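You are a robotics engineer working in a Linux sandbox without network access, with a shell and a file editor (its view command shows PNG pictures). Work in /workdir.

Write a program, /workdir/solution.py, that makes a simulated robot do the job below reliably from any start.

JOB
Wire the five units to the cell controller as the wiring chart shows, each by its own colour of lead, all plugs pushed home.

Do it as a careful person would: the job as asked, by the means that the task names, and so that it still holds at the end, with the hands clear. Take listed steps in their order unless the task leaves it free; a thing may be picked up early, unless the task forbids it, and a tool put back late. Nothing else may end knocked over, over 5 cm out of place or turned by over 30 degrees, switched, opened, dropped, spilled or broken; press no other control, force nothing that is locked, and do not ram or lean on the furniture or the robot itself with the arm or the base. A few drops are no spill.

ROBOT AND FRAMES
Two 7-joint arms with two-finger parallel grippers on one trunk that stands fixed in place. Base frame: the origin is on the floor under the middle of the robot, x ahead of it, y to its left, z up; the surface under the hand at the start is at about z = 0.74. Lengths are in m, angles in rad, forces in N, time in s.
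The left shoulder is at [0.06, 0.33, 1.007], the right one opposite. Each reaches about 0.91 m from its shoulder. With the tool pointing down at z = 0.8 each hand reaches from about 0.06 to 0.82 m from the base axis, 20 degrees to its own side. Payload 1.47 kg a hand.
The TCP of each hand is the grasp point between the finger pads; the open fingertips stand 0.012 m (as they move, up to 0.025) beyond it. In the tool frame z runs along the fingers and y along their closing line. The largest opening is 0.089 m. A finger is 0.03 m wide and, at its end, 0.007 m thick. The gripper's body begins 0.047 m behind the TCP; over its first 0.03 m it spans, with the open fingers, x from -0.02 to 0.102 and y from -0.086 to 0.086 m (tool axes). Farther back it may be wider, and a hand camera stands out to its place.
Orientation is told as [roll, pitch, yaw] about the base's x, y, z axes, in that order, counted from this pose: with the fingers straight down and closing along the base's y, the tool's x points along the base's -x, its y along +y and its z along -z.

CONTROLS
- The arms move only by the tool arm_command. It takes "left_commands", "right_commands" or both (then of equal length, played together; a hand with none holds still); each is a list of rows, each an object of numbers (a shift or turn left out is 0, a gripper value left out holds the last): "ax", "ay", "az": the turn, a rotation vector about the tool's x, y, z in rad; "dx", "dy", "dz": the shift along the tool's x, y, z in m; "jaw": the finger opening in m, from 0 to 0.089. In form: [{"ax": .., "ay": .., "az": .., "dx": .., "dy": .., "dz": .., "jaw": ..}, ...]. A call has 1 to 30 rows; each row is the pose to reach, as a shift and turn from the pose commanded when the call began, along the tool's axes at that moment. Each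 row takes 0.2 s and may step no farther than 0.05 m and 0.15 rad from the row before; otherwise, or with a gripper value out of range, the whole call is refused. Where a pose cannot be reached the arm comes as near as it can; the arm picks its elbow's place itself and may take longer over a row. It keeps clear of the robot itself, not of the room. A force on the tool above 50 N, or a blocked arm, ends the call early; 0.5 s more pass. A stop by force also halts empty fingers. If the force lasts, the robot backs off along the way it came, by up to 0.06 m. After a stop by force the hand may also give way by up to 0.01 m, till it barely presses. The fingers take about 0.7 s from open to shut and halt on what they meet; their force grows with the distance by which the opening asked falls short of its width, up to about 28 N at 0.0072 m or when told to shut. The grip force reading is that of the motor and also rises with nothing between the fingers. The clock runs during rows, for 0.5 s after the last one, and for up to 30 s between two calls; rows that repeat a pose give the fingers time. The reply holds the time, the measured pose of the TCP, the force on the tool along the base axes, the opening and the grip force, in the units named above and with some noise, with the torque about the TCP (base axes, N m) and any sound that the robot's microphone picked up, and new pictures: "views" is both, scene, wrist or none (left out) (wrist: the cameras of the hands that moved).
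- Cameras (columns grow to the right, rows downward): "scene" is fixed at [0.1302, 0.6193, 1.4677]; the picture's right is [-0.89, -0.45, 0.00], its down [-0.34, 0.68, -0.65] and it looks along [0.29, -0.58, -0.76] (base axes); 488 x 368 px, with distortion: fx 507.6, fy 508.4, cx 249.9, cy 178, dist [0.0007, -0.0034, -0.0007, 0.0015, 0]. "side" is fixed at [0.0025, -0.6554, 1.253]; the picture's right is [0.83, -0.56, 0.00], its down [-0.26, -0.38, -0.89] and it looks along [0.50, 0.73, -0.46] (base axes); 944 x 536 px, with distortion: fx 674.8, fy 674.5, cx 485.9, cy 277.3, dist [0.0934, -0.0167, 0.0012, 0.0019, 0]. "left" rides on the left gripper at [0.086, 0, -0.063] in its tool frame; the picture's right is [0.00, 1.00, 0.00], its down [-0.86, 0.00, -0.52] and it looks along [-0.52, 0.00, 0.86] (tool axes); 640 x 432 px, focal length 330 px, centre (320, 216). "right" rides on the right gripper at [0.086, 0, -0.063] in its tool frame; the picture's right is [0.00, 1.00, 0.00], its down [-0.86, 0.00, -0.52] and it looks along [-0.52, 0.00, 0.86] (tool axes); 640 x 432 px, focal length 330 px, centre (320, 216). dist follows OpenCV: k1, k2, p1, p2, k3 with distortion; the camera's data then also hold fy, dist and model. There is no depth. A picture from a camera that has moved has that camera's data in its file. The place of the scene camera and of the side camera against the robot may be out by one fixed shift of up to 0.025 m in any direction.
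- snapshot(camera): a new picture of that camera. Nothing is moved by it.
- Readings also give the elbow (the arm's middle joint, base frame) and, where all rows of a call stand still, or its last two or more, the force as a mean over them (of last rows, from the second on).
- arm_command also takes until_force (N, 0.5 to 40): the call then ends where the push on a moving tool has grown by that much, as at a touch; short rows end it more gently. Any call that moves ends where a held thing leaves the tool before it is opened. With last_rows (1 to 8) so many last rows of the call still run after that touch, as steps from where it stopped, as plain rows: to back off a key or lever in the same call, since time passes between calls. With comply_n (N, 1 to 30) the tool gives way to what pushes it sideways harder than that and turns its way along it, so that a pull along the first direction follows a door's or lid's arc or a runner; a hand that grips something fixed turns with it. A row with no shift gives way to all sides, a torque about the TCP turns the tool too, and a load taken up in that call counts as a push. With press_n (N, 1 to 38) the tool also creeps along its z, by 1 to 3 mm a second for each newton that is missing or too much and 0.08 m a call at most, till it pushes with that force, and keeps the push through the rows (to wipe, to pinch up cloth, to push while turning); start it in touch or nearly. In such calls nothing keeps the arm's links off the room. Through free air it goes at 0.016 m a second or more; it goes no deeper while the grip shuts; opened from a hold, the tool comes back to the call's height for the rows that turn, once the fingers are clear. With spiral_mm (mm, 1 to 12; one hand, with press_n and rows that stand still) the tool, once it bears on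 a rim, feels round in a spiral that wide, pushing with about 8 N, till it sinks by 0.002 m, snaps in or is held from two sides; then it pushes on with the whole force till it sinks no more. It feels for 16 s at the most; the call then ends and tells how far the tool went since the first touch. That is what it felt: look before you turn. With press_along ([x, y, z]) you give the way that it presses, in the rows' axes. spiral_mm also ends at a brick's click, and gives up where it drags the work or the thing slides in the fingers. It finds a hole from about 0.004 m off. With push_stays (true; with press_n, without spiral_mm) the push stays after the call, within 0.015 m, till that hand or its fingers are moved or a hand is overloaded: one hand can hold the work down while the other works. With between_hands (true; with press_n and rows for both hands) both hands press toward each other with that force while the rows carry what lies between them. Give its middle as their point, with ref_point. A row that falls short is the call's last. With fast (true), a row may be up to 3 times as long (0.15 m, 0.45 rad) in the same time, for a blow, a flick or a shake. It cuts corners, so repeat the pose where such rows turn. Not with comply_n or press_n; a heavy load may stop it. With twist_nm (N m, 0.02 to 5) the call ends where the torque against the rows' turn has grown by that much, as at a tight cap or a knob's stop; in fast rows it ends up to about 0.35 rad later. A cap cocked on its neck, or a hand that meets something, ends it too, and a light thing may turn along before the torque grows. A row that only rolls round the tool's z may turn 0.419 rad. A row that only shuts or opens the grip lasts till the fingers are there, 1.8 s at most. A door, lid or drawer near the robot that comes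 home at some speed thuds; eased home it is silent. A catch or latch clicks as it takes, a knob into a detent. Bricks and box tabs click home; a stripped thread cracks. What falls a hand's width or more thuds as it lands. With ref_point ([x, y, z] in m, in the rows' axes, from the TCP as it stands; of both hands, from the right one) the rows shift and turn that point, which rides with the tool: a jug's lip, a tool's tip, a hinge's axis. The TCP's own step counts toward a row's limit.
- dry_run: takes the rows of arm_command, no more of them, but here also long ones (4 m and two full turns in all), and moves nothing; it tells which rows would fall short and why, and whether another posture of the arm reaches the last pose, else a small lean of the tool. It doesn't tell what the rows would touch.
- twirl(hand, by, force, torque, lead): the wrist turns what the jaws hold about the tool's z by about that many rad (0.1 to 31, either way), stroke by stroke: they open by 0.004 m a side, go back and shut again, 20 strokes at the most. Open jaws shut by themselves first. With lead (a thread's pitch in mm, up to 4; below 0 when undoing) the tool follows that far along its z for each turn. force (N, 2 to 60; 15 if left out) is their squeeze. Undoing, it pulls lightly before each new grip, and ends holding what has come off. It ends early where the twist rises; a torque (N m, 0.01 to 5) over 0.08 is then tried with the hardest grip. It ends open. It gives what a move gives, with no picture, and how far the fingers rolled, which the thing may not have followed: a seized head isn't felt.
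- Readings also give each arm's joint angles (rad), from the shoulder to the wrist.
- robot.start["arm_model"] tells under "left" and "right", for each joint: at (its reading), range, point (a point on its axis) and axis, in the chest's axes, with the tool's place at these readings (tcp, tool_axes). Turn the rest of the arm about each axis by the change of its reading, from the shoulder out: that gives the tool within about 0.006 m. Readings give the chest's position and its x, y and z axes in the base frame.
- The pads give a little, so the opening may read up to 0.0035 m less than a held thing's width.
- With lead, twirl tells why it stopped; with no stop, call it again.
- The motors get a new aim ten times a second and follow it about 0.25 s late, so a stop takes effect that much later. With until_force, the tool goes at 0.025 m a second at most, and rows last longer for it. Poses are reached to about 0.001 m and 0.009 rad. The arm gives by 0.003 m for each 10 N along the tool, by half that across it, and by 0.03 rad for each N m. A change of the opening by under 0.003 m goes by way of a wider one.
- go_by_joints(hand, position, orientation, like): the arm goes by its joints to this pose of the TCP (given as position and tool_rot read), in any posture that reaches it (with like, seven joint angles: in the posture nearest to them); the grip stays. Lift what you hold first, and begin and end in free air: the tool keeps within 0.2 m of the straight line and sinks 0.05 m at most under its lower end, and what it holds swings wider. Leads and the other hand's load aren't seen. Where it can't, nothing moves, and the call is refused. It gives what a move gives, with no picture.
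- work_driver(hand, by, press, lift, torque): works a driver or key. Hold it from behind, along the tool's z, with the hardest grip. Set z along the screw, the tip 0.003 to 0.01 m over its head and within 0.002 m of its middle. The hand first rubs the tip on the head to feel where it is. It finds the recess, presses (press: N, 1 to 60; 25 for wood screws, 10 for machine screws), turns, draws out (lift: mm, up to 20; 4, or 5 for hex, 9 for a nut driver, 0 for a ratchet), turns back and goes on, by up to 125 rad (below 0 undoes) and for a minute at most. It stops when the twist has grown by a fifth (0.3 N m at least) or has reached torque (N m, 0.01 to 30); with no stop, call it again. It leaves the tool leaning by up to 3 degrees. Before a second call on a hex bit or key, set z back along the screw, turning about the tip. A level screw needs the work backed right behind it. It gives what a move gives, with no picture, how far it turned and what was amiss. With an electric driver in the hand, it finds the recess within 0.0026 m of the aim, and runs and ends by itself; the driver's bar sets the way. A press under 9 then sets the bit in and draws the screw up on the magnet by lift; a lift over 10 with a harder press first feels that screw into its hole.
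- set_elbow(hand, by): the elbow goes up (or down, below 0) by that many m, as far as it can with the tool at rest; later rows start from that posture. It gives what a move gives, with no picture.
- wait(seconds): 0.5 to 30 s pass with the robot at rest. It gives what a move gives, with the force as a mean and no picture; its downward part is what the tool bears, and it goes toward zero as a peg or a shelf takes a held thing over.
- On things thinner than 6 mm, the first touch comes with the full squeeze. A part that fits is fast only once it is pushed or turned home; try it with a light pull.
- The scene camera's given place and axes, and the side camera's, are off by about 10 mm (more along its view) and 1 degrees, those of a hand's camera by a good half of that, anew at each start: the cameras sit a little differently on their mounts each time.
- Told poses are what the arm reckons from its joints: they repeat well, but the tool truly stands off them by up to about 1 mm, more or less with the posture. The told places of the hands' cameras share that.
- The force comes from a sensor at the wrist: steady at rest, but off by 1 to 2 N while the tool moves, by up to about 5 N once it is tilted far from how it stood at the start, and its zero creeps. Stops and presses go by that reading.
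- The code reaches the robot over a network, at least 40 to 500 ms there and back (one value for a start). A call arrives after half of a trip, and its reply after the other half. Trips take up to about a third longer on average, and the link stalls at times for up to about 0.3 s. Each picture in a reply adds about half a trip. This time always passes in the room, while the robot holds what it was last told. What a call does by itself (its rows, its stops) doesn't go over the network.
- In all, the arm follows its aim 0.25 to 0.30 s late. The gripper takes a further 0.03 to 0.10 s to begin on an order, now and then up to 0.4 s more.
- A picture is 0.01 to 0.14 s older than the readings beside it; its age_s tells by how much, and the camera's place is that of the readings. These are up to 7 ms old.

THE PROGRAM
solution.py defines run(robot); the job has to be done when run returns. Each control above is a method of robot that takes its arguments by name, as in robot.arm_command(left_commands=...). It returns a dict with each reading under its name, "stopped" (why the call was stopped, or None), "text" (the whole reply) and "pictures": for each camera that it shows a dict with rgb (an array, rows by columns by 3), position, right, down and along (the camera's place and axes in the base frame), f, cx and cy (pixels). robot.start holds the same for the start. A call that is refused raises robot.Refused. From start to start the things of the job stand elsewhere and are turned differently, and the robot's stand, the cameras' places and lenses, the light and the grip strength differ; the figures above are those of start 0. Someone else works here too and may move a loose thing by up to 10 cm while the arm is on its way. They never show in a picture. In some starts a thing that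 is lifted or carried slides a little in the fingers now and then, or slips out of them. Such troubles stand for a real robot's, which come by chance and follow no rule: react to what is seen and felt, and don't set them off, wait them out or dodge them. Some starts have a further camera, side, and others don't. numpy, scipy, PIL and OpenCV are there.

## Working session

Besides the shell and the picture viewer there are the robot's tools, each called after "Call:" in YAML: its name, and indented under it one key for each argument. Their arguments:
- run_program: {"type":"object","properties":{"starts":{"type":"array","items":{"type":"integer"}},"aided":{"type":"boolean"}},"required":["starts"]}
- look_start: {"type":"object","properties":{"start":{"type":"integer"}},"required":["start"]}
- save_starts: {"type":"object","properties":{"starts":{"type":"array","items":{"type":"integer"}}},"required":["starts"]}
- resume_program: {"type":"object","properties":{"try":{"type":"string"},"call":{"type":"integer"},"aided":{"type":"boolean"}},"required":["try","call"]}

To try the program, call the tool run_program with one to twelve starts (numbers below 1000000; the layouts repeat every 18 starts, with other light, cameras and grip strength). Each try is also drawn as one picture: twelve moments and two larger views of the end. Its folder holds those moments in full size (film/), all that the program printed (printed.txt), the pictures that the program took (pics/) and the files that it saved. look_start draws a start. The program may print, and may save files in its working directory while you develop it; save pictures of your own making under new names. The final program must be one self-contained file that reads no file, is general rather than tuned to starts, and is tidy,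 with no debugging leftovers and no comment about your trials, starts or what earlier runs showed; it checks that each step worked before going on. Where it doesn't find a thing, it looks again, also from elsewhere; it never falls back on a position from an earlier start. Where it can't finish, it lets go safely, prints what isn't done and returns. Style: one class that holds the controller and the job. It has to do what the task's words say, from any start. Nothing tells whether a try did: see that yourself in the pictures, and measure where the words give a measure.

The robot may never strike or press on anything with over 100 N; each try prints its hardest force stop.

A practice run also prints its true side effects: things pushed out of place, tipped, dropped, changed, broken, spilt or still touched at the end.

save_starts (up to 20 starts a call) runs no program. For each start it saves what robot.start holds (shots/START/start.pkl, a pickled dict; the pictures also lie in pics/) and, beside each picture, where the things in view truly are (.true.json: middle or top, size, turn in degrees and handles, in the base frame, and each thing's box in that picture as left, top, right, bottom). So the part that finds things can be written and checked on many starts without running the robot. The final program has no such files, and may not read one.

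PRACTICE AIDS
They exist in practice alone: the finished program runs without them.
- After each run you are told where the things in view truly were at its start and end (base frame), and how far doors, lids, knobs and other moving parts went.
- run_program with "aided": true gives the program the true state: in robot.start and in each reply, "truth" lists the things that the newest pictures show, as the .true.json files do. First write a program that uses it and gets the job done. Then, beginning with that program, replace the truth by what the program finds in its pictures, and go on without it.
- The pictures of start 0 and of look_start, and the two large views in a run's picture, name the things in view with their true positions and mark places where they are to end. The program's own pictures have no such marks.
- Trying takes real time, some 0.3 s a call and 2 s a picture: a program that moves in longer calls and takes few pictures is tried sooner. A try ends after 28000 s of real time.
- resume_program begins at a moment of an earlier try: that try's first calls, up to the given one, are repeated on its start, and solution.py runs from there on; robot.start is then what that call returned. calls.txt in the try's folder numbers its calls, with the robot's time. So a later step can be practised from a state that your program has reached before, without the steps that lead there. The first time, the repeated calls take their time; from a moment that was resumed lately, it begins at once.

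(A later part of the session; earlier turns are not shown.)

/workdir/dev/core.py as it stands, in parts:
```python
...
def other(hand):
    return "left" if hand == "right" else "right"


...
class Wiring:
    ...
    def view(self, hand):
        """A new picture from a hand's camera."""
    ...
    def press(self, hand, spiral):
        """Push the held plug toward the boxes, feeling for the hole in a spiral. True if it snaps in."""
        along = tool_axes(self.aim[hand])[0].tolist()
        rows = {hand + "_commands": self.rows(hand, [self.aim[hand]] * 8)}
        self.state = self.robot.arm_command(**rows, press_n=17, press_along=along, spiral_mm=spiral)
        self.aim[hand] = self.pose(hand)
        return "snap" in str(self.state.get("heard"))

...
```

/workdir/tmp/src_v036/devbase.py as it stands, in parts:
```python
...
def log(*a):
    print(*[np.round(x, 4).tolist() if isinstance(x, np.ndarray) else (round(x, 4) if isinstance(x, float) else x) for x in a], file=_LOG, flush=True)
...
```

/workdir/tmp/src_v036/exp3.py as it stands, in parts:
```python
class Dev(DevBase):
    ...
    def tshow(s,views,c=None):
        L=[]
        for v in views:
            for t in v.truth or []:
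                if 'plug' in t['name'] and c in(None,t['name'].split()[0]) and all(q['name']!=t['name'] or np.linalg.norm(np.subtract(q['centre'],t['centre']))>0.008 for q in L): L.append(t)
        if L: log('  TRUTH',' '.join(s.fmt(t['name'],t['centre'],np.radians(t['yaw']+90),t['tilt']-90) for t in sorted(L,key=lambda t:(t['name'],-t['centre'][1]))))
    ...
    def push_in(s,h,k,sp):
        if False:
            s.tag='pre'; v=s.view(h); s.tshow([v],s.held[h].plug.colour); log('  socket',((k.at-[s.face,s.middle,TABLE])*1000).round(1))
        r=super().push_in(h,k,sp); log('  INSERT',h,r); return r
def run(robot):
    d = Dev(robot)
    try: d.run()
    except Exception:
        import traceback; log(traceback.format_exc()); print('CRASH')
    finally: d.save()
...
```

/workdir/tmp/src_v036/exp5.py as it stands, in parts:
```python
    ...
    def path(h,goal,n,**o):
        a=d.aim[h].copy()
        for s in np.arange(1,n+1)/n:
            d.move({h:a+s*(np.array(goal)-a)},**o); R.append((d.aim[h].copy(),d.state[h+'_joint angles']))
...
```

Call:
run_program:
  starts: [459954,652231,131078,687837,873330,266461,470207,500009,650010,811115,222238,377780]

```text
start 459954: the program ran to its end; ended at 768 s after 387 calls; force stops 0; side effects: none; picture: runs/036_start459954/film.png
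truly, at the start (base frame, m): blue lead middle [0.223, 0.045, 0.743]; blue plug middle [0.217, 0.261, 0.747], turned 1.0 degrees; blue plug middle [0.228, -0.171, 0.747], turned -179.0 degrees; yellow lead middle [0.285, -0.031, 0.743]; yellow plug middle [0.286, 0.184, 0.747], turned 0.0 degrees; yellow plug middle [0.284, -0.245, 0.747], turned -180.0 degrees; green lead middle [0.326, 0.099, 0.743]; green plug middle [0.343, 0.313, 0.747], turned -6.0 degrees; green plug middle [0.335, -0.115, 0.747], turned -170.0 degrees; red lead middle [0.367, -0.017, 0.743]; red plug middle [0.356, 0.197, 0.747], turned 3.0 degrees; red plug middle [0.377, -0.232, 0.747], turned -177.0 degrees; white lead middle [0.399, 0.079, 0.743]; white plug middle [0.379, 0.293, 0.747], turned 5.0 degrees; white plug middle [0.419, -0.134, 0.747], turned -175.0 degrees; wiring chart middle [0.715, -0.02, 0.873], turned -91.0 degrees
truly, at the end (base frame, m): blue lead middle [0.333, 0.233, 0.762]; blue plug middle [0.441, 0.32, 0.781], turned -90.0 degrees; blue plug middle [0.441, 0.142, 0.781], turned -89.0 degrees; yellow lead middle [0.334, 0.145, 0.761]; yellow plug middle [0.439, 0.235, 0.78], turned -90.0 degrees; yellow plug middle [0.439, 0.05, 0.781], turned -90.0 degrees; green lead middle [0.339, -0.011, 0.765]; green plug middle [0.44, 0.096, 0.78], turned -90.0 degrees; green plug middle [0.44, -0.125, 0.78], turned -90.0 degrees; red lead middle [0.331, -0.118, 0.761]; red plug middle [0.44, -0.042, 0.78], turned -90.0 degrees; red plug middle [0.439, -0.2, 0.781], turned -90.0 degrees; white lead middle [0.351, -0.136, 0.766]; white plug middle [0.44, 0.004, 0.781], turned -90.0 degrees; white plug middle [0.44, -0.275, 0.78], turned -90.0 degrees
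All leads are wired as the chart shows.

start 652231: the program ran to its end; ended at 692 s after 336 calls; force stops 0; side effects: none; picture: runs/036_start652231/film.png
truly, at the start (base frame, m): blue lead middle [0.238, 0.017, 0.743]; blue plug middle [0.242, 0.234, 0.747], turned -1.0 degrees; blue plug middle [0.234, -0.199, 0.747], turned 179.0 degrees; yellow lead middle [0.263, -0.052, 0.743]; yellow plug middle [0.271, 0.163, 0.747], turned -2.0 degrees; yellow plug middle [0.254, -0.266, 0.747], turned 178.0 degrees; green lead middle [0.34, 0.125, 0.743]; green plug middle [0.361, 0.339, 0.747], turned -6.0 degrees; green plug middle [0.318, -0.088, 0.747], turned 174.0 degrees; red lead middle [0.361, -0.041, 0.743]; red plug middle [0.365, 0.173, 0.747], turned -1.0 degrees; red plug middle [0.357, -0.256, 0.747], turned 179.0 degrees; white lead middle [0.423, -0.064, 0.743]; white plug middle [0.404, 0.15, 0.747], turned 5.0 degrees; white plug middle [0.441, -0.278, 0.747], turned -175.0 degrees; wiring chart middle [0.707, -0.018, 0.873], turned -82.0 degrees
truly, at the end (base frame, m): blue lead middle [0.333, 0.183, 0.761]; blue plug middle [0.441, 0.27, 0.78], turned -90.0 degrees; blue plug middle [0.441, 0.092, 0.78], turned -90.0 degrees; yellow lead middle [0.334, 0.095, 0.762]; yellow plug middle [0.439, 0.185, 0.781], turned -91.0 degrees; yellow plug middle [0.439, 0.0, 0.781], turned -90.0 degrees; green lead middle [0.338, -0.063, 0.764]; green plug middle [0.439, 0.046, 0.781], turned -90.0 degrees; green plug middle [0.439, -0.175, 0.781], turned -90.0 degrees; red lead middle [0.335, -0.171, 0.76]; red plug middle [0.44, -0.092, 0.78], turned -91.0 degrees; red plug middle [0.44, -0.25, 0.78], turned -90.0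 degrees; white lead middle [0.351, -0.186, 0.764]; white plug middle [0.44, -0.046, 0.78], turned -89.0 degrees; white plug middle [0.439, -0.325, 0.78], turned -91.0 degrees
All leads are wired as the chart shows.

start 131078: the program ran to its end; ended at 772 s after 411 calls; force stops 0; side effects: none; picture: runs/036_start131078/film.png
truly, at the start (base frame, m): blue lead middle [0.332, -0.019, 0.743]; blue plug middle [0.325, 0.198, 0.747], turned 2.0 degrees; blue plug middle [0.339, -0.235, 0.747], turned -178.0 degrees; yellow lead middle [0.392, -0.04, 0.745]; yellow plug middle [0.432, 0.169, 0.748], turned -20.0 degrees; yellow plug middle [0.384, -0.254, 0.747], turned -180.0 degrees; green lead middle [0.391, 0.088, 0.743]; green plug middle [0.364, 0.3, 0.747], turned 8.0 degrees; green plug middle [0.415, -0.126, 0.747], turned -173.0 degrees; red lead middle [0.472, -0.107, 0.743]; red plug middle [0.445, 0.106, 0.747], turned 7.0 degrees; red plug middle [0.498, -0.32, 0.747], turned -173.0 degrees; white lead middle [0.485, 0.07, 0.743]; white plug middle [0.448, 0.281, 0.747], turned 10.0 degrees; white plug middle [0.522, -0.142, 0.747], turned -170.0 degrees
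truly, at the end (base frame, m): blue lead middle [0.433, 0.184, 0.763]; blue plug middle [0.541, 0.27, 0.781], turned -90.0 degrees; blue plug middle [0.541, 0.092, 0.78], turned -90.0 degrees; yellow lead middle [0.434, 0.096, 0.761]; yellow plug middle [0.539, 0.185, 0.781], turned -89.0 degrees; yellow plug middle [0.539, 0.0, 0.78], turned -90.0 degrees; green lead middle [0.437, -0.063, 0.768]; green plug middle [0.539, 0.046, 0.781], turned -90.0 degrees; green plug middle [0.54, -0.175, 0.781], turned -90.0 degrees; red lead middle [0.431, -0.167, 0.762]; red plug middle [0.539, -0.092, 0.78], turned -90.0 degrees; red plug middle [0.539, -0.25, 0.78], turned -90.0 degrees; white lead middle [0.45, -0.187, 0.768]; white plug middle [0.539, -0.046, 0.781], turned -90.0 degrees; white plug middle [0.539, -0.325, 0.781], turned -90.0 degrees
A blue plug is pushed again.
A yellow plug is pushed again.
All leads are wired as the chart shows.

start 687837: the program ran to its end; ended at 648 s after 308 calls; force stops 0; side effects: none; picture: runs/036_start687837/film.png
truly, at the start (base frame, m): blue lead middle [0.306, 0.076, 0.743]; blue plug middle [0.339, 0.291, 0.747], turned -7.0 degrees; blue plug middle [0.286, -0.14, 0.747], turned 177.0 degrees; yellow lead middle [0.377, -0.167, 0.745]; yellow plug middle [0.333, 0.041, 0.747], turned 4.0 degrees; yellow plug middle [0.433, -0.373, 0.747], turned -168.0 degrees; green lead middle [0.372, -0.004, 0.743]; green plug middle [0.386, 0.209, 0.747], turned -5.0 degrees; green plug middle [0.322, -0.209, 0.747], turned 157.0 degrees; red lead middle [0.389, -0.131, 0.745]; red plug middle [0.41, 0.082, 0.747], turned -1.0 degrees; red plug middle [0.342, -0.34, 0.747], turned 167.0 degrees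; white lead middle [0.428, -0.047, 0.743]; white plug middle [0.422, 0.167, 0.747], turned 2.0 degrees; white plug middle [0.434, -0.262, 0.747], turned -178.0 degrees
truly, at the end (base frame, m): blue lead middle [0.383, 0.134, 0.762]; blue plug middle [0.491, 0.22, 0.781], turned -90.0 degrees; blue plug middle [0.491, 0.042, 0.781], turned -90.0 degrees; yellow lead middle [0.384, 0.045, 0.762]; yellow plug middle [0.489, 0.135, 0.781], turned -90.0 degrees; yellow plug middle [0.489, -0.05, 0.781], turned -90.0 degrees; green lead middle [0.388, -0.113, 0.765]; green plug middle [0.489, -0.004, 0.781], turned -90.0 degrees; green plug middle [0.49, -0.225, 0.78], turned -90.0 degrees; red lead middle [0.381, -0.218, 0.762]; red plug middle [0.489, -0.142, 0.781], turned -90.0 degrees; red plug middle [0.489, -0.3, 0.781], turned -90.0 degrees; white lead middle [0.402, -0.236, 0.763]; white plug middle [0.49, -0.096, 0.78], turned -90.0 degrees; white plug middle [0.489, -0.375, 0.781], turned -90.0 degrees
All leads are wired as the chart shows.

start 873330: the program ran to its end; ended at 585 s after 337 calls; force stops 0; side effects: none; picture: runs/036_start873330/film.png
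truly, at the start (base frame, m): blue lead middle [0.228, 0.077, 0.743]; blue plug middle [0.229, 0.294, 0.747], turned 0.0 degrees; blue plug middle [0.228, -0.139, 0.747], turned 180.0 degrees; yellow lead middle [0.261, -0.057, 0.743]; yellow plug middle [0.297, 0.155, 0.747], turned -10.0 degrees; yellow plug middle [0.226, -0.269, 0.747], turned 170.0 degrees; green lead middle [0.398, 0.082, 0.743]; green plug middle [0.37, 0.292, 0.747], turned -2.0 degrees; green plug middle [0.425, -0.128, 0.747], turned 177.0 degrees; red lead middle [0.382, -0.001, 0.744]; red plug middle [0.436, 0.207, 0.747], turned -13.0 degrees; red plug middle [0.34, -0.211, 0.747], turned 173.0 degrees; white lead middle [0.395, -0.011, 0.745]; white plug middle [0.398, 0.204, 0.747], turned -1.0 degrees; white plug middle [0.398, -0.225, 0.747], turned -180.0 degrees; wiring chart middle [0.706, -0.065, 0.873], turned -100.0 degrees
truly, at the end (base frame, m): blue lead middle [0.333, 0.183, 0.762]; blue plug middle [0.441, 0.27, 0.78], turned -90.0 degrees; blue plug middle [0.441, 0.092, 0.781], turned -90.0 degrees; yellow lead middle [0.334, 0.095, 0.762]; yellow plug middle [0.439, 0.185, 0.781], turned -90.0 degrees; yellow plug middle [0.439, 0.0, 0.781], turned -90.0 degrees; green lead middle [0.339, -0.061, 0.764]; green plug middle [0.439, 0.046, 0.781], turned -90.0 degrees; green plug middle [0.44, -0.175, 0.78], turned -90.0 degrees; red lead middle [0.335, -0.169, 0.76]; red plug middle [0.44, -0.092, 0.78], turned -90.0 degrees; red plug middle [0.44, -0.25, 0.78], turned -90.0 degrees; white lead middle [0.35, -0.186, 0.765]; white plug middle [0.44, -0.046, 0.78], turned -89.0 degrees; white plug middle [0.44, -0.324, 0.78], turned -91.0 degrees
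All leads are wired as the chart shows.

start 266461: the program ran to its end; ended at 565 s after 334 calls; force stops 0; side effects: none; picture: runs/036_start266461/film.png
truly, at the start (base frame, m): blue lead middle [0.209, -0.017, 0.743]; blue plug middle [0.209, 0.2, 0.747], turned 0.0 degrees; blue plug middle [0.208, -0.233, 0.747], turned 180.0 degrees; yellow lead middle [0.252, -0.038, 0.743]; yellow plug middle [0.263, 0.177, 0.747], turned -3.0 degrees; yellow plug middle [0.241, -0.252, 0.747], turned 177.0 degrees; green lead middle [0.312, 0.063, 0.743]; green plug middle [0.319, 0.277, 0.747], turned -2.0 degrees; green plug middle [0.305, -0.152, 0.747], turned 178.0 degrees; red lead middle [0.34, -0.134, 0.743]; red plug middle [0.356, 0.08, 0.747], turned -4.0 degrees; red plug middle [0.325, -0.348, 0.747], turned 176.0 degrees; white lead middle [0.4, 0.059, 0.743]; white plug middle [0.389, 0.273, 0.747], turned 3.0 degrees; white plug middle [0.411, -0.156, 0.747], turned -177.0 degrees; wiring chart middle [0.737, -0.065, 0.873], turned -96.0 degrees
truly, at the end (base frame, m): blue lead middle [0.333, 0.133, 0.762]; blue plug middle [0.441, 0.22, 0.781], turned -90.0 degrees; blue plug middle [0.441, 0.042, 0.78], turned -90.0 degrees; yellow lead middle [0.334, 0.045, 0.762]; yellow plug middle [0.439, 0.135, 0.781], turned -90.0 degrees; yellow plug middle [0.439, -0.05, 0.781], turned -90.0 degrees; green lead middle [0.338, -0.113, 0.764]; green plug middle [0.439, -0.004, 0.781], turned -90.0 degrees; green plug middle [0.44, -0.225, 0.78], turned -90.0 degrees; red lead middle [0.331, -0.217, 0.762]; red plug middle [0.439, -0.142, 0.781], turned -90.0 degrees; red plug middle [0.44, -0.3, 0.781], turned -90.0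 degrees; white lead middle [0.352, -0.235, 0.763]; white plug middle [0.439, -0.096, 0.78], turned -90.0 degrees; white plug middle [0.439, -0.375, 0.781], turned -91.0 degrees
All leads are wired as the chart shows.

start 470207: the program ran to its end; ended at 682 s after 385 calls; force stops 0; side effects: none; picture: runs/036_start470207/film.png
truly, at the start (base frame, m): blue lead middle [0.296, 0.165, 0.743]; blue plug middle [0.307, 0.381, 0.747], turned 3.0 degrees; blue plug middle [0.28, -0.052, 0.747], turned 177.0 degrees; yellow lead middle [0.315, 0.083, 0.743]; yellow plug middle [0.292, 0.297, 0.747], turned 7.0 degrees; yellow plug middle [0.331, -0.131, 0.747], turned -176.0 degrees; green lead middle [0.361, 0.085, 0.743]; green plug middle [0.353, 0.3, 0.747], turned 2.0 degrees; green plug middle [0.369, -0.129, 0.747], turned -178.0 degrees; red lead middle [0.421, -0.041, 0.743]; red plug middle [0.474, 0.167, 0.747], turned -14.0 degrees; red plug middle [0.368, -0.249, 0.747], turned 166.0 degrees; white lead middle [0.483, 0.053, 0.743]; white plug middle [0.495, 0.267, 0.747], turned -3.0 degrees; white plug middle [0.472, -0.162, 0.747], turned 177.0 degrees
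truly, at the end (base frame, m): blue lead middle [0.383, 0.233, 0.762]; blue plug middle [0.491, 0.32, 0.781], turned -90.0 degrees; blue plug middle [0.491, 0.142, 0.78], turned -90.0 degrees; yellow lead middle [0.384, 0.145, 0.762]; yellow plug middle [0.489, 0.235, 0.781], turned -90.0 degrees; yellow plug middle [0.489, 0.05, 0.781], turned -90.0 degrees; green lead middle [0.388, -0.012, 0.764]; green plug middle [0.489, 0.097, 0.781], turned -91.0 degrees; green plug middle [0.49, -0.125, 0.781], turned -90.0 degrees; red lead middle [0.381, -0.118, 0.761]; red plug middle [0.489, -0.042, 0.781], turned -90.0 degrees; red plug middle [0.49, -0.2, 0.78], turned -90.0 degrees; white lead middle [0.402, -0.136, 0.761]; white plug middle [0.49, 0.004, 0.78], turned -89.0 degrees; white plug middle [0.49, -0.275, 0.78], turned -91.0 degrees
All leads are wired as the chart shows.

start 500009: the program ran to its end; ended at 909 s after 492 calls; force stops 0; side effects: none; picture: runs/036_start500009/film.png
truly, at the start (base frame, m): blue lead middle [0.266, -0.085, 0.743]; blue plug middle [0.254, 0.131, 0.747], turned 2.0 degrees; blue plug middle [0.276, -0.301, 0.747], turned -177.0 degrees; yellow lead middle [0.286, 0.114, 0.743]; yellow plug middle [0.316, 0.326, 0.747], turned -8.0 degrees; yellow plug middle [0.252, -0.099, 0.747], turned 168.0 degrees; green lead middle [0.362, 0.11, 0.745]; green plug middle [0.396, 0.321, 0.747], turned -6.0 degrees; green plug middle [0.296, -0.092, 0.748], turned 154.0 degrees; red lead middle [0.328, 0.027, 0.743]; red plug middle [0.335, 0.239, 0.747], turned -10.0 degrees; red plug middle [0.334, -0.186, 0.747], turned 175.0 degrees; white lead middle [0.401, -0.064, 0.743]; white plug middle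 [0.384, 0.15, 0.747], turned 5.0 degrees; white plug middle [0.418, -0.278, 0.747], turned -175.0 degrees; wiring chart middle [0.698, -0.123, 0.873], turned -88.0 degrees
truly, at the end (base frame, m): blue lead middle [0.333, 0.183, 0.762]; blue plug middle [0.441, 0.27, 0.78], turned -90.0 degrees; blue plug middle [0.441, 0.092, 0.781], turned -90.0 degrees; yellow lead middle [0.334, 0.095, 0.762]; yellow plug middle [0.439, 0.185, 0.781], turned -90.0 degrees; yellow plug middle [0.439, 0.0, 0.781], turned -90.0 degrees; green lead middle [0.338, -0.063, 0.765]; green plug middle [0.439, 0.046, 0.781], turned -90.0 degrees; green plug middle [0.439, -0.175, 0.781], turned -90.0 degrees; red lead middle [0.331, -0.168, 0.761]; red plug middle [0.439, -0.092, 0.781], turned -90.0 degrees; red plug middle [0.44, -0.25, 0.78], turned -90.0 degrees; white lead middle [0.352, -0.186, 0.764]; white plug middle [0.439, -0.046, 0.781], turned -90.0 degrees; white plug middle [0.44, -0.325, 0.78], turned -90.0 degrees
A red plug is laid down again.
A red plug is laid down again.
A red plug is laid down again.
A red plug is laid down again.
All leads are wired as the chart shows.

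start 650010: the program ran to its end; ended at 749 s after 410 calls; force stops 0; side effects: none; picture: runs/036_start650010/film.png
truly, at the start (base frame, m): blue lead middle [0.212, 0.087, 0.743]; blue plug middle [0.214, 0.303, 0.747], turned -1.0 degrees; blue plug middle [0.21, -0.13, 0.747], turned 179.0 degrees; yellow lead middle [0.405, 0.081, 0.743]; yellow plug middle [0.371, 0.293, 0.747], turned 13.0 degrees; yellow plug middle [0.44, -0.13, 0.747], turned -169.0 degrees; green lead middle [0.358, -0.003, 0.747]; green plug middle [0.44, 0.194, 0.747], turned -23.0 degrees; green plug middle [0.312, -0.211, 0.747], turned 177.0 degrees; red lead middle [0.351, -0.102, 0.743]; red plug middle [0.365, 0.11, 0.747], turned -9.0 degrees; red plug middle [0.345, -0.316, 0.747], turned 176.0 degrees; white lead middle [0.391, -0.012, 0.744]; white plug middle [0.409, 0.2, 0.748], turned -17.0 degrees; white plug middle [0.396, -0.226, 0.747], turned 177.0 degrees; wiring chart middle [0.694, 0.028, 0.873], turned -93.0 degrees
truly, at the end (base frame, m): blue lead middle [0.333, 0.185, 0.762]; blue plug middle [0.441, 0.27, 0.781], turned -90.0 degrees; blue plug middle [0.441, 0.092, 0.781], turned -90.0 degrees; yellow lead middle [0.351, 0.071, 0.76]; yellow plug middle [0.439, 0.185, 0.781], turned -90.0 degrees; yellow plug middle [0.439, 0.0, 0.781], turned -89.0 degrees; green lead middle [0.339, -0.062, 0.76]; green plug middle [0.439, 0.046, 0.781], turned -90.0 degrees; green plug middle [0.44, -0.175, 0.78], turned -90.0 degrees; red lead middle [0.331, -0.168, 0.762]; red plug middle [0.44, -0.092, 0.78], turned -90.0 degrees; red plug middle [0.44, -0.25, 0.781], turned -90.0 degrees; white lead middle [0.36, -0.169, 0.767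]; white plug middle [0.44, -0.045, 0.78], turned -92.0 degrees; white plug middle [0.44, -0.324, 0.78], turned -92.0 degrees
All leads are wired as the chart shows.

start 811115: the program ran to its end; ended at 680 s after 360 calls; force stops 0; side effects: none; picture: runs/036_start811115/film.png
truly, at the start (base frame, m): blue lead middle [0.281, 0.184, 0.743]; blue plug middle [0.302, 0.399, 0.747], turned -5.0 degrees; blue plug middle [0.263, -0.032, 0.747], turned 176.0 degrees; yellow lead middle [0.295, 0.047, 0.743]; yellow plug middle [0.311, 0.261, 0.747], turned -3.0 degrees; yellow plug middle [0.275, -0.167, 0.747], turned 175.0 degrees; green lead middle [0.475, 0.132, 0.743]; green plug middle [0.458, 0.346, 0.747], turned 1.0 degrees; green plug middle [0.491, -0.082, 0.747], turned -176.0 degrees; red lead middle [0.387, 0.122, 0.743]; red plug middle [0.376, 0.336, 0.747], turned 3.0 degrees; red plug middle [0.398, -0.093, 0.747], turned -178.0 degrees; white lead middle [0.418, 0.045, 0.744]; white plug middle [0.488, 0.247, 0.748], turned -22.0 degrees; white plug middle [0.373, -0.164, 0.747], turned 171.0 degrees
truly, at the end (base frame, m): blue lead middle [0.383, 0.234, 0.762]; blue plug middle [0.491, 0.32, 0.781], turned -90.0 degrees; blue plug middle [0.491, 0.142, 0.78], turned -90.0 degrees; yellow lead middle [0.384, 0.145, 0.761]; yellow plug middle [0.489, 0.235, 0.78], turned -91.0 degrees; yellow plug middle [0.49, 0.05, 0.78], turned -90.0 degrees; green lead middle [0.388, -0.013, 0.765]; green plug middle [0.489, 0.096, 0.781], turned -90.0 degrees; green plug middle [0.489, -0.125, 0.781], turned -90.0 degrees; red lead middle [0.381, -0.118, 0.761]; red plug middle [0.489, -0.042, 0.78], turned -90.0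 degrees; red plug middle [0.49, -0.2, 0.781], turned -90.0 degrees; white lead middle [0.401, -0.136, 0.767]; white plug middle [0.489, 0.004, 0.78], turned -89.0 degrees; white plug middle [0.489, -0.275, 0.781], turned -90.0 degrees
A red plug is pushed again.
All leads are wired as the chart shows.

start 222238: the program ran to its end; ended at 877 s after 519 calls; force stops 0; side effects: none; picture: runs/036_start222238/film.png
truly, at the start (base frame, m): blue lead middle [0.372, 0.113, 0.743]; blue plug middle [0.392, 0.329, 0.747], turned -5.0 degrees; blue plug middle [0.352, -0.103, 0.747], turned 175.0 degrees; yellow lead middle [0.41, -0.129, 0.743]; yellow plug middle [0.366, 0.082, 0.747], turned 12.0 degrees; yellow plug middle [0.453, -0.339, 0.747], turned -168.0 degrees; green lead middle [0.506, 0.116, 0.744]; green plug middle [0.495, 0.331, 0.747], turned 3.0 degrees; green plug middle [0.514, -0.098, 0.75], turned -179.0 degrees; red lead middle [0.534, 0.01, 0.743]; red plug middle [0.532, 0.226, 0.747], turned 0.0 degrees; red plug middle [0.535, -0.205, 0.747], turned 179.0 degrees; white lead middle [0.499, -0.07, 0.743]; white plug middle [0.478, 0.144, 0.747], turned 5.0 degrees; white plug middle [0.519, -0.284, 0.747], turned -175.0 degrees
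truly, at the end (base frame, m): blue lead middle [0.433, 0.184, 0.763]; blue plug middle [0.541, 0.27, 0.781], turned -90.0 degrees; blue plug middle [0.541, 0.093, 0.781], turned -90.0 degrees; yellow lead middle [0.434, 0.095, 0.762]; yellow plug middle [0.539, 0.185, 0.781], turned -90.0 degrees; yellow plug middle [0.54, 0.0, 0.78], turned -90.0 degrees; green lead middle [0.446, -0.085, 0.765]; green plug middle [0.54, 0.046, 0.78], turned -90.0 degrees; green plug middle [0.539, -0.175, 0.78], turned -90.0 degrees; red lead middle [0.432, -0.164, 0.76]; red plug middle [0.539, -0.092, 0.78], turned -90.0 degrees; red plug middle [0.54, -0.25, 0.78], turned -90.0 degrees; white lead middle [0.451, -0.177, 0.77]; white plug middle [0.539, -0.046, 0.781], turned -90.0 degrees; white plug middle [0.539, -0.324, 0.781], turned -91.0 degrees
All leads are wired as the chart shows.

start 377780: the program ran to its end; ended at 737 s after 408 calls; force stops 0; side effects: none; picture: runs/036_start377780/film.png
truly, at the start (base frame, m): blue lead middle [0.244, -0.088, 0.745]; blue plug middle [0.262, 0.128, 0.748], turned -5.0 degrees; blue plug middle [0.232, -0.303, 0.747], turned 177.0 degrees; yellow lead middle [0.254, 0.046, 0.743]; yellow plug middle [0.248, 0.26, 0.747], turned 2.0 degrees; yellow plug middle [0.261, -0.168, 0.747], turned -179.0 degrees; green lead middle [0.323, 0.099, 0.743]; green plug middle [0.333, 0.311, 0.747], turned -15.0 degrees; green plug middle [0.333, -0.115, 0.747], turned 178.0 degrees; red lead middle [0.44, -0.115, 0.743]; red plug middle [0.447, 0.1, 0.747], turned -2.0 degrees; red plug middle [0.433, -0.33, 0.747], turned 178.0 degrees; white lead middle [0.385, 0.017, 0.743]; white plug middle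 [0.359, 0.23, 0.747], turned 3.0 degrees; white plug middle [0.421, -0.195, 0.747], turned -170.0 degrees; wiring chart middle [0.69, 0.092, 0.873], turned -86.0 degrees
truly, at the end (base frame, m): blue lead middle [0.333, 0.184, 0.761]; blue plug middle [0.441, 0.27, 0.781], turned -90.0 degrees; blue plug middle [0.441, 0.092, 0.781], turned -90.0 degrees; yellow lead middle [0.334, 0.095, 0.763]; yellow plug middle [0.44, 0.185, 0.78], turned -90.0 degrees; yellow plug middle [0.439, 0.0, 0.781], turned -90.0 degrees; green lead middle [0.338, -0.063, 0.764]; green plug middle [0.439, 0.046, 0.781], turned -90.0 degrees; green plug middle [0.439, -0.175, 0.781], turned -90.0 degrees; red lead middle [0.338, -0.188, 0.761]; red plug middle [0.439, -0.092, 0.781], turned -90.0 degrees; red plug middle [0.439, -0.25, 0.781], turned -90.0 degrees; white lead middle [0.351, -0.186, 0.768]; white plug middle [0.44, -0.046, 0.78], turned -90.0 degrees; white plug middle [0.439, -0.325, 0.781], turned -90.0 degrees
All leads are wired as the chart shows.
```

View /workdir/runs/036_start500009/film.png

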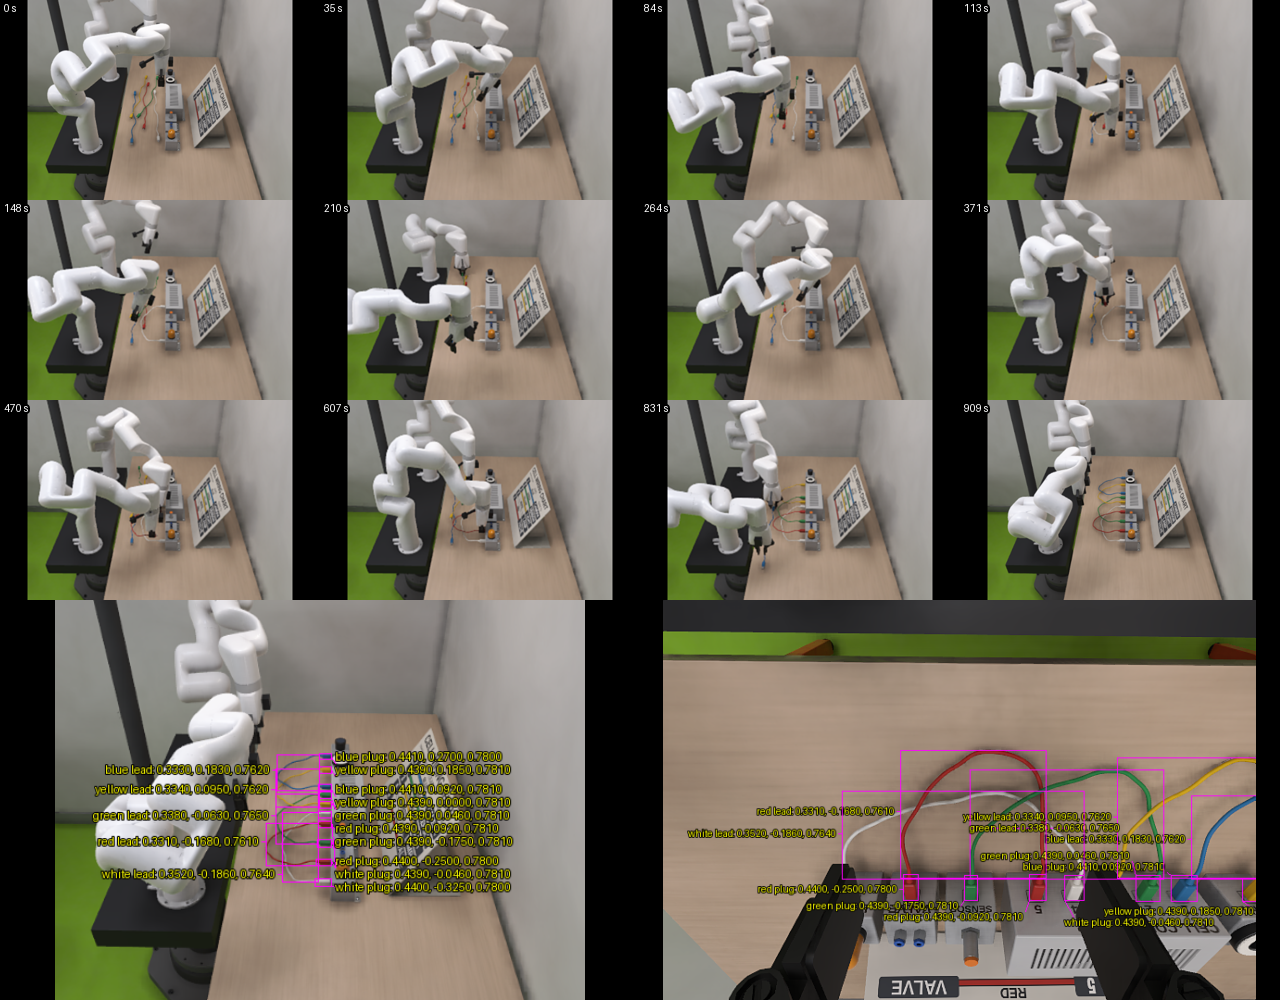

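```bash
cd /workdir && python3 - <<'EOF'
import glob,cv2,numpy as np,os
tiles=[]
for d in sorted(glob.glob('runs/036_*')):
    P=sorted(glob.glob(d+'/pics/*_left.png')+glob.glob(d+'/pics/*_right.png'))
    first=[p for p in P if not os.path.basename(p).startswith('000')][0]
    a=cv2.resize(cv2.imread(first),(400,270))
    b=cv2.resize(cv2.imread(d+'/film.png')[600:,662:1258],(400,270))
    cv2.putText(a,d[14:],(4,262),0,0.6,(0,0,255),2)
    tiles.append(np.hstack([a,b]))
for k in (0,1):
    T=tiles[6*k:6*k+6]
    cv2.imwrite('tmp/end%d.png'%k,np.vstack([np.hstack(T[i:i+2]) for i in (0,2,4)]))
EOF
sed -n 1,400p runs/036_start500009/calls.txt | grep -v "arm_command$\|snapshot$" | head -40; ls runs/036_start500009/film
```

```text
1 1.2 s go_by_joints
2 2.4 s go_by_joints
31 51.0 s go_by_joints
56 83.7 s go_by_joints
57 85.7 s go_by_joints
100 159.5 s go_by_joints
127 200.3 s go_by_joints
153 237.9 s go_by_joints
178 273.7 s go_by_joints
179 276.1 s go_by_joints
230 403.4 s go_by_joints
231 405.4 s go_by_joints
282 534.7 s go_by_joints
283 536.8 s go_by_joints
329 624.5 s go_by_joints
330 626.3 s go_by_joints
374 706.1 s go_by_joints
375 708.1 s go_by_joints
00_0s.png
01_35s.png
02_84s.png
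03_113s.png
04_148s.png
05_210s.png
06_264s.png
07_371s.png
08_470s.png
09_607s.png
10_831s.png
11_909s.png
```

View /workdir/tmp/end0.png

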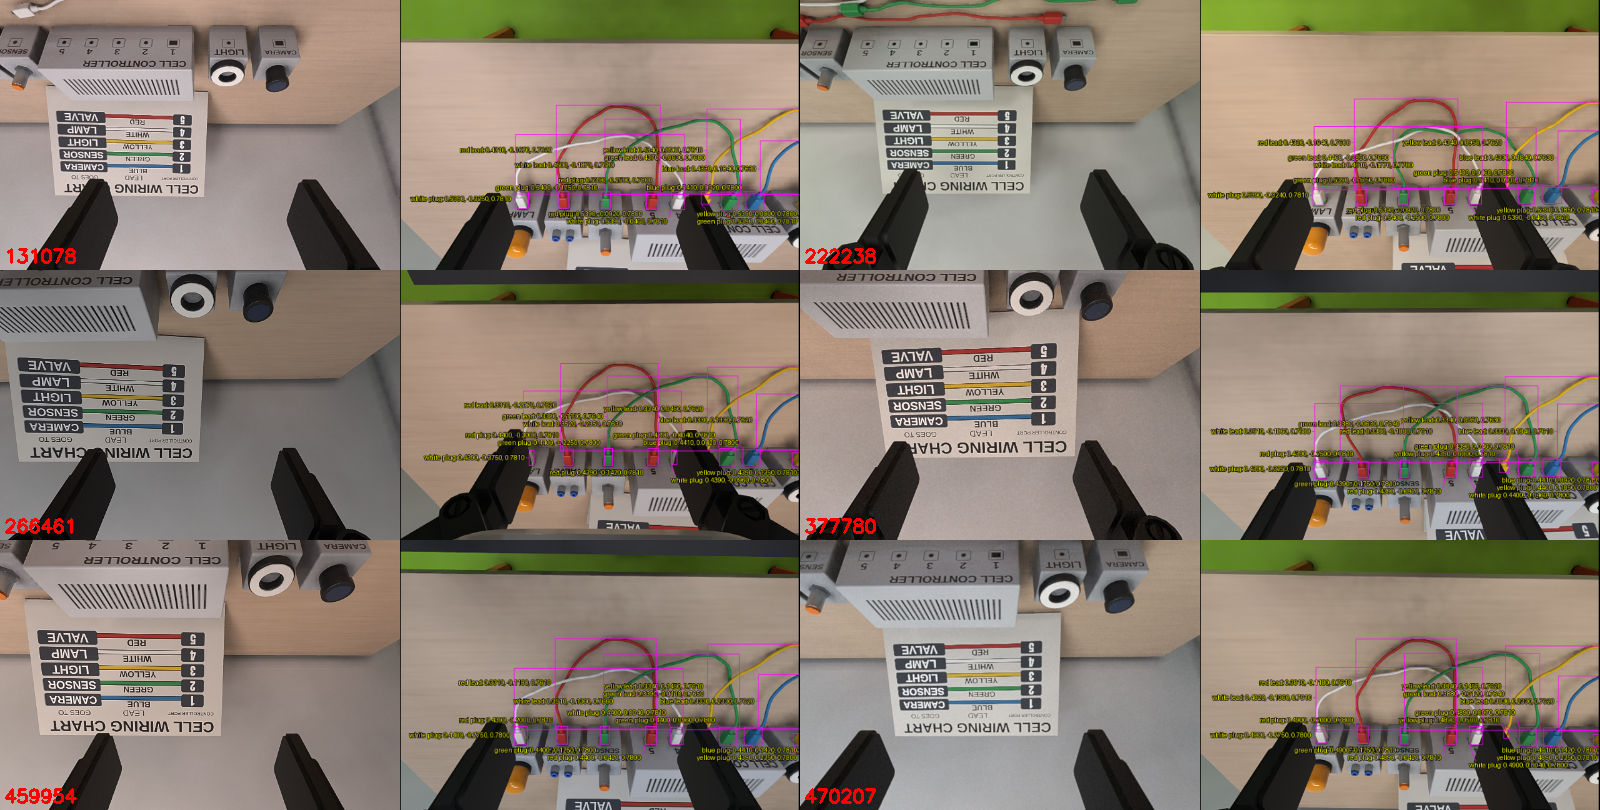

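View /workdir/tmp/end1.png

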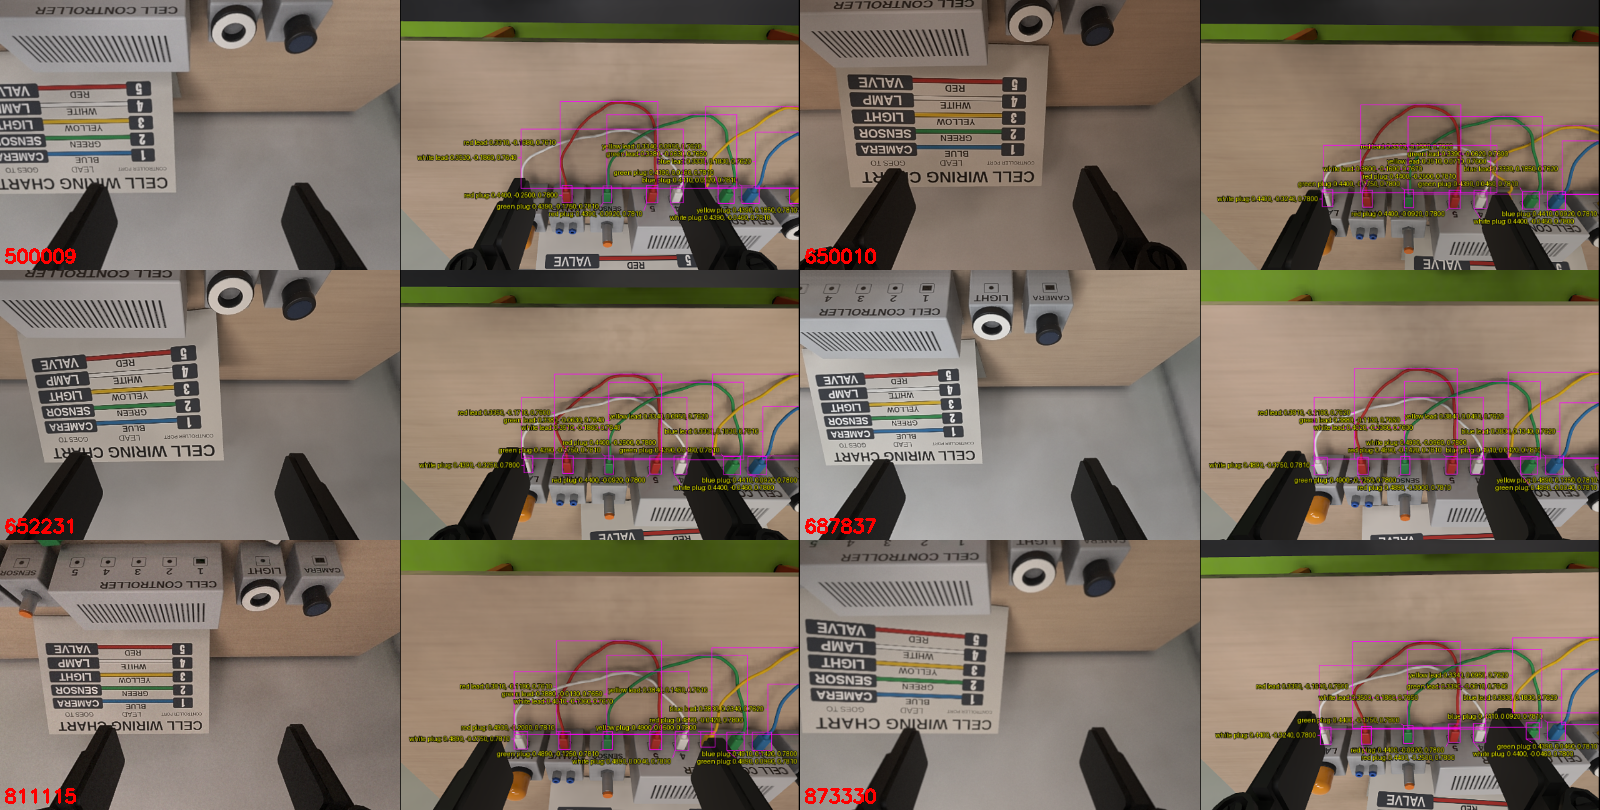

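```bash
cd /workdir && sed -n 176,284p runs/036_start500009/calls.txt | awk '{printf "%s:%s%s ",$1,$2,substr($4,1,1)}'; echo; ls runs/036_start500009/pics | grep png | tr '\n' ' ' | cut -c1-1900
```

```text
176:268.5s 177:268.6s 178:273.7g 179:276.1g 180:280.1a 181:282.1a 182:282.1s 183:282.3s 184:283.5a 185:285.3a 186:286.3a 187:287.7a 188:288.9a 189:290.0a 190:291.8a 191:293.2a 192:294.4a 193:297.6a 194:314.6a 195:317.6a 196:320.4a 197:321.4a 198:322.4a 199:324.1a 200:328.3a 201:329.3a 202:330.1a 203:331.1a 204:332.8a 205:350.0a 206:351.0a 207:354.2a 208:371.4a 209:373.6a 210:376.4a 211:377.6a 212:378.8a 213:379.8a 214:380.8a 215:383.6a 216:385.1a 217:385.9a 218:387.1a 219:388.1a 220:389.1a 221:393.1a 222:393.2s 223:393.3s 224:395.3a 225:395.4s 226:395.5s 227:397.3a 228:397.4s 229:397.5s 230:403.4g 231:405.4g 232:409.4a 233:411.4a 234:411.5s 235:411.7s 236:412.8a 237:414.6a 238:415.6a 239:417.1a 240:418.3a 241:419.3a 242:421.1a 243:422.1a 244:423.5a 245:424.7a 246:427.9a 247:445.2a 248:448.2a 249:451.0a 250:452.0a 251:453.1a 252:454.8a 253:468.5a 254:469.7a 255:470.9a 256:471.9a 257:473.6a 258:482.6a 259:483.8a 260:486.6a 261:503.8a 262:506.8a 263:509.5a 264:510.7a 265:511.9a 266:512.9a 267:514.0a 268:516.7a 269:517.9a 270:519.1a 271:520.1a 272:521.2a 273:525.0a 274:525.0s 275:525.1s 276:527.3a 277:527.4s 278:527.5s 279:529.3a 280:529.4s 281:529.5s 282:534.7g 283:536.8g 284:540.8a 
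000_left.png 000_right.png 000_scene.png 000_side.png 004_left.png 005_right.png 008_left.png 009_right.png 012_left.png 013_right.png 015_left.png 016_right.png 018_left.png 019_right.png 022_left.png 023_right.png 026_left.png 027_right.png 029_left.png 030_right.png 032_left.png 033_right.png 039_right.png 056_left.png 057_right.png 060_left.png 061_right.png 063_left.png 064_right.png 071_left.png 072_right.png 108_left.png 109_right.png 112_left.png 113_right.png 115_left.png 116_right.png 122_left.png 140_left.png 141_right.png 143_left.png 144_right.png 146_left.png 147_right.png 153_left.png 169_left.png 170_right.png 172_left.png 173_right.png 175_left.png 176_right.png 182_left.png 198_left.png 199_right.png 201_left.png 202_right.png 204_left.png 205_right.png 211_left.png 212_right.png 257_left.png 258_right.png 260_left.png 261_right.png 263_left.png 264_right.png 269_left.png 270_right.png 313_left.png 314_right.png 316_left.png 317_right.png 319_left.png 320_right.png 326_left.png 327_right.png 363_left.png 364_right.png 366_left.png 367_right.png 369_left.png 370_right.png 375_left.png 376_right.png 410_left.png 411_right.png 413_left.png 414_right.png 416_left.png 417_right.png 423_left.png 424_right.png 457_left.png 458_right.png 460_left.png 461_right.png 463_left.png 464_right.png 469_right.png 484_left.png 485_right.png 487_left.png 488_right.png 490_left.png 491_right.png 496_left.png 497_right.png 534_left.png 535_right.png 537_left.png 538_right.png 540_left.png 541_right.png 
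```

```bash
cd /workdir && python3 - <<'EOF'
import cv2,numpy as np
d='runs/036_start500009/'
I=[cv2.imread(d+'pics/%s.png'%n) for n in ('199_right','258_right','314_right','364_right')]
cv2.imwrite('tmp/a.png',np.vstack([np.hstack(I[:2]),np.hstack(I[2:])]))
EOF
sed -i 's/        if False:\n            s.tag=.pre.//' src/exp3.py; python3 - <<'EOF'
s=open('/workdir/src/exp3.py').read()
open('/workdir/src/exp10.py','w').write(s.replace("        if False:\n","        if s.held[h].plug.colour=='red':\n").replace("r=super().push_in(h,k,sp); log('  INSERT',h,r); return r","r=super().push_in(h,k,sp); log('  INSERT',h,r); return r\n    def press(s,h,sp):\n        r=super().press(h,sp)\n        if not r:\n            s.tag='post'; v=s.view(h); s.tshow([v]); s.view(other(h))\n        return r"))
EOF
./build.sh exp10.py
```

```text
1361 ../solution.py
```

View /workdir/tmp/a.png

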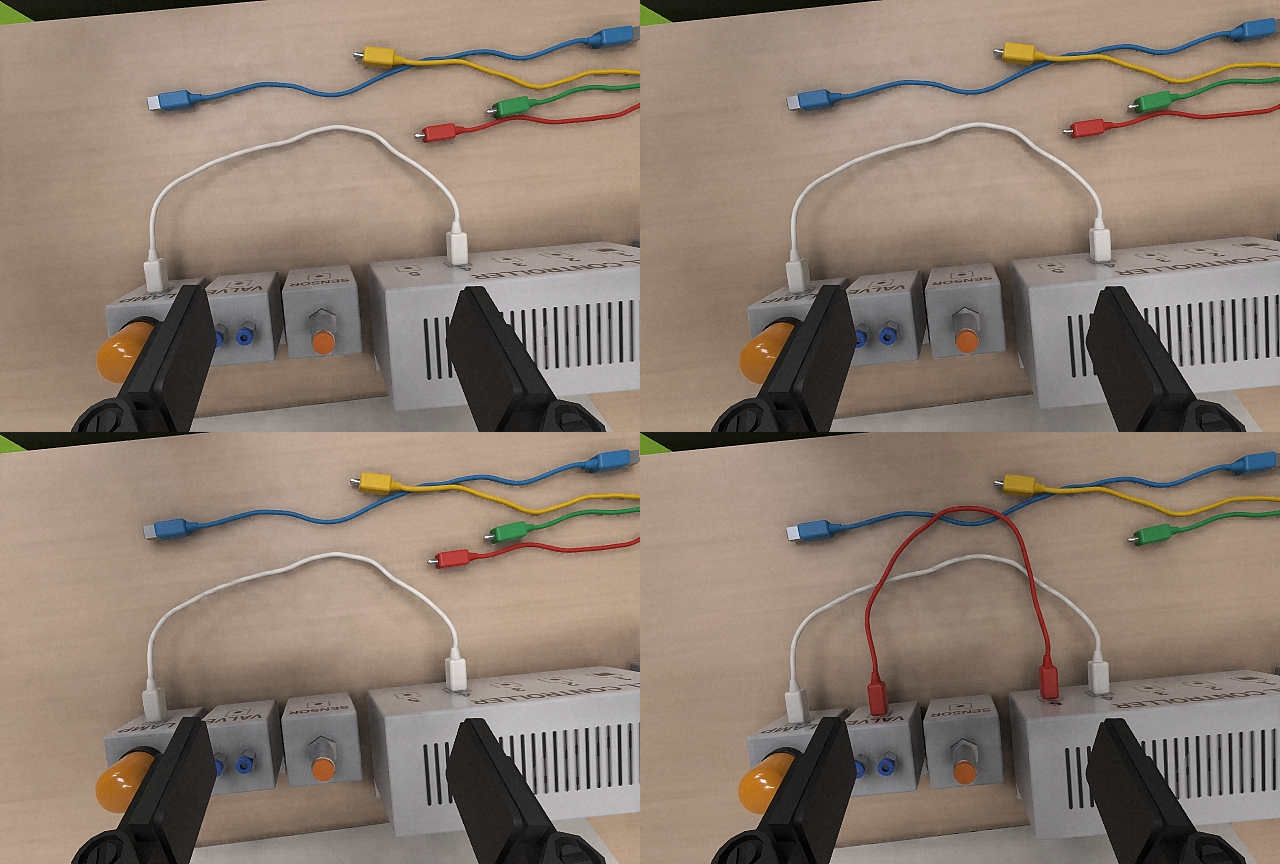

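Call:
run_program:
  starts: [500009]
  aided: true

```text
start 500009: the program ran to its end; ended at 718 s after 416 calls; force stops 0; side effects: none; picture: runs/037_start500009/film.png
truly, at the start (base frame, m): blue lead middle [0.266, -0.085, 0.743]; blue plug middle [0.254, 0.131, 0.747], turned 2.0 degrees; blue plug middle [0.276, -0.301, 0.747], turned -177.0 degrees; yellow lead middle [0.286, 0.114, 0.743]; yellow plug middle [0.316, 0.326, 0.747], turned -8.0 degrees; yellow plug middle [0.252, -0.099, 0.747], turned 168.0 degrees; green lead middle [0.362, 0.11, 0.745]; green plug middle [0.396, 0.321, 0.747], turned -6.0 degrees; green plug middle [0.296, -0.092, 0.748], turned 154.0 degrees; red lead middle [0.328, 0.027, 0.743]; red plug middle [0.335, 0.239, 0.747], turned -10.0 degrees; red plug middle [0.334, -0.186, 0.747], turned 175.0 degrees; white lead middle [0.401, -0.064, 0.743]; white plug middle [0.384, 0.15, 0.747], turned 5.0 degrees; white plug middle [0.418, -0.278, 0.747], turned -175.0 degrees; wiring chart middle [0.698, -0.123, 0.873], turned -88.0 degrees
truly, at the end (base frame, m): blue lead middle [0.333, 0.183, 0.762]; blue plug middle [0.441, 0.27, 0.781], turned -90.0 degrees; blue plug middle [0.441, 0.092, 0.781], turned -90.0 degrees; yellow lead middle [0.334, 0.095, 0.762]; yellow plug middle [0.439, 0.185, 0.781], turned -91.0 degrees; yellow plug middle [0.439, 0.0, 0.781], turned -90.0 degrees; green lead middle [0.338, -0.063, 0.764]; green plug middle [0.439, 0.046, 0.781], turned -90.0 degrees; green plug middle [0.439, -0.175, 0.781], turned -90.0 degrees; red lead middle [0.331, -0.168, 0.761]; red plug middle [0.44, -0.092, 0.78], turned -90.0 degrees; red plug middle [0.44, -0.25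, 0.78], turned -89.0 degrees; white lead middle [0.352, -0.186, 0.763]; white plug middle [0.44, -0.046, 0.78], turned -90.0 degrees; white plug middle [0.439, -0.325, 0.781], turned -90.0 degrees
A white plug is pushed again.
All leads are wired as the chart shows.
```

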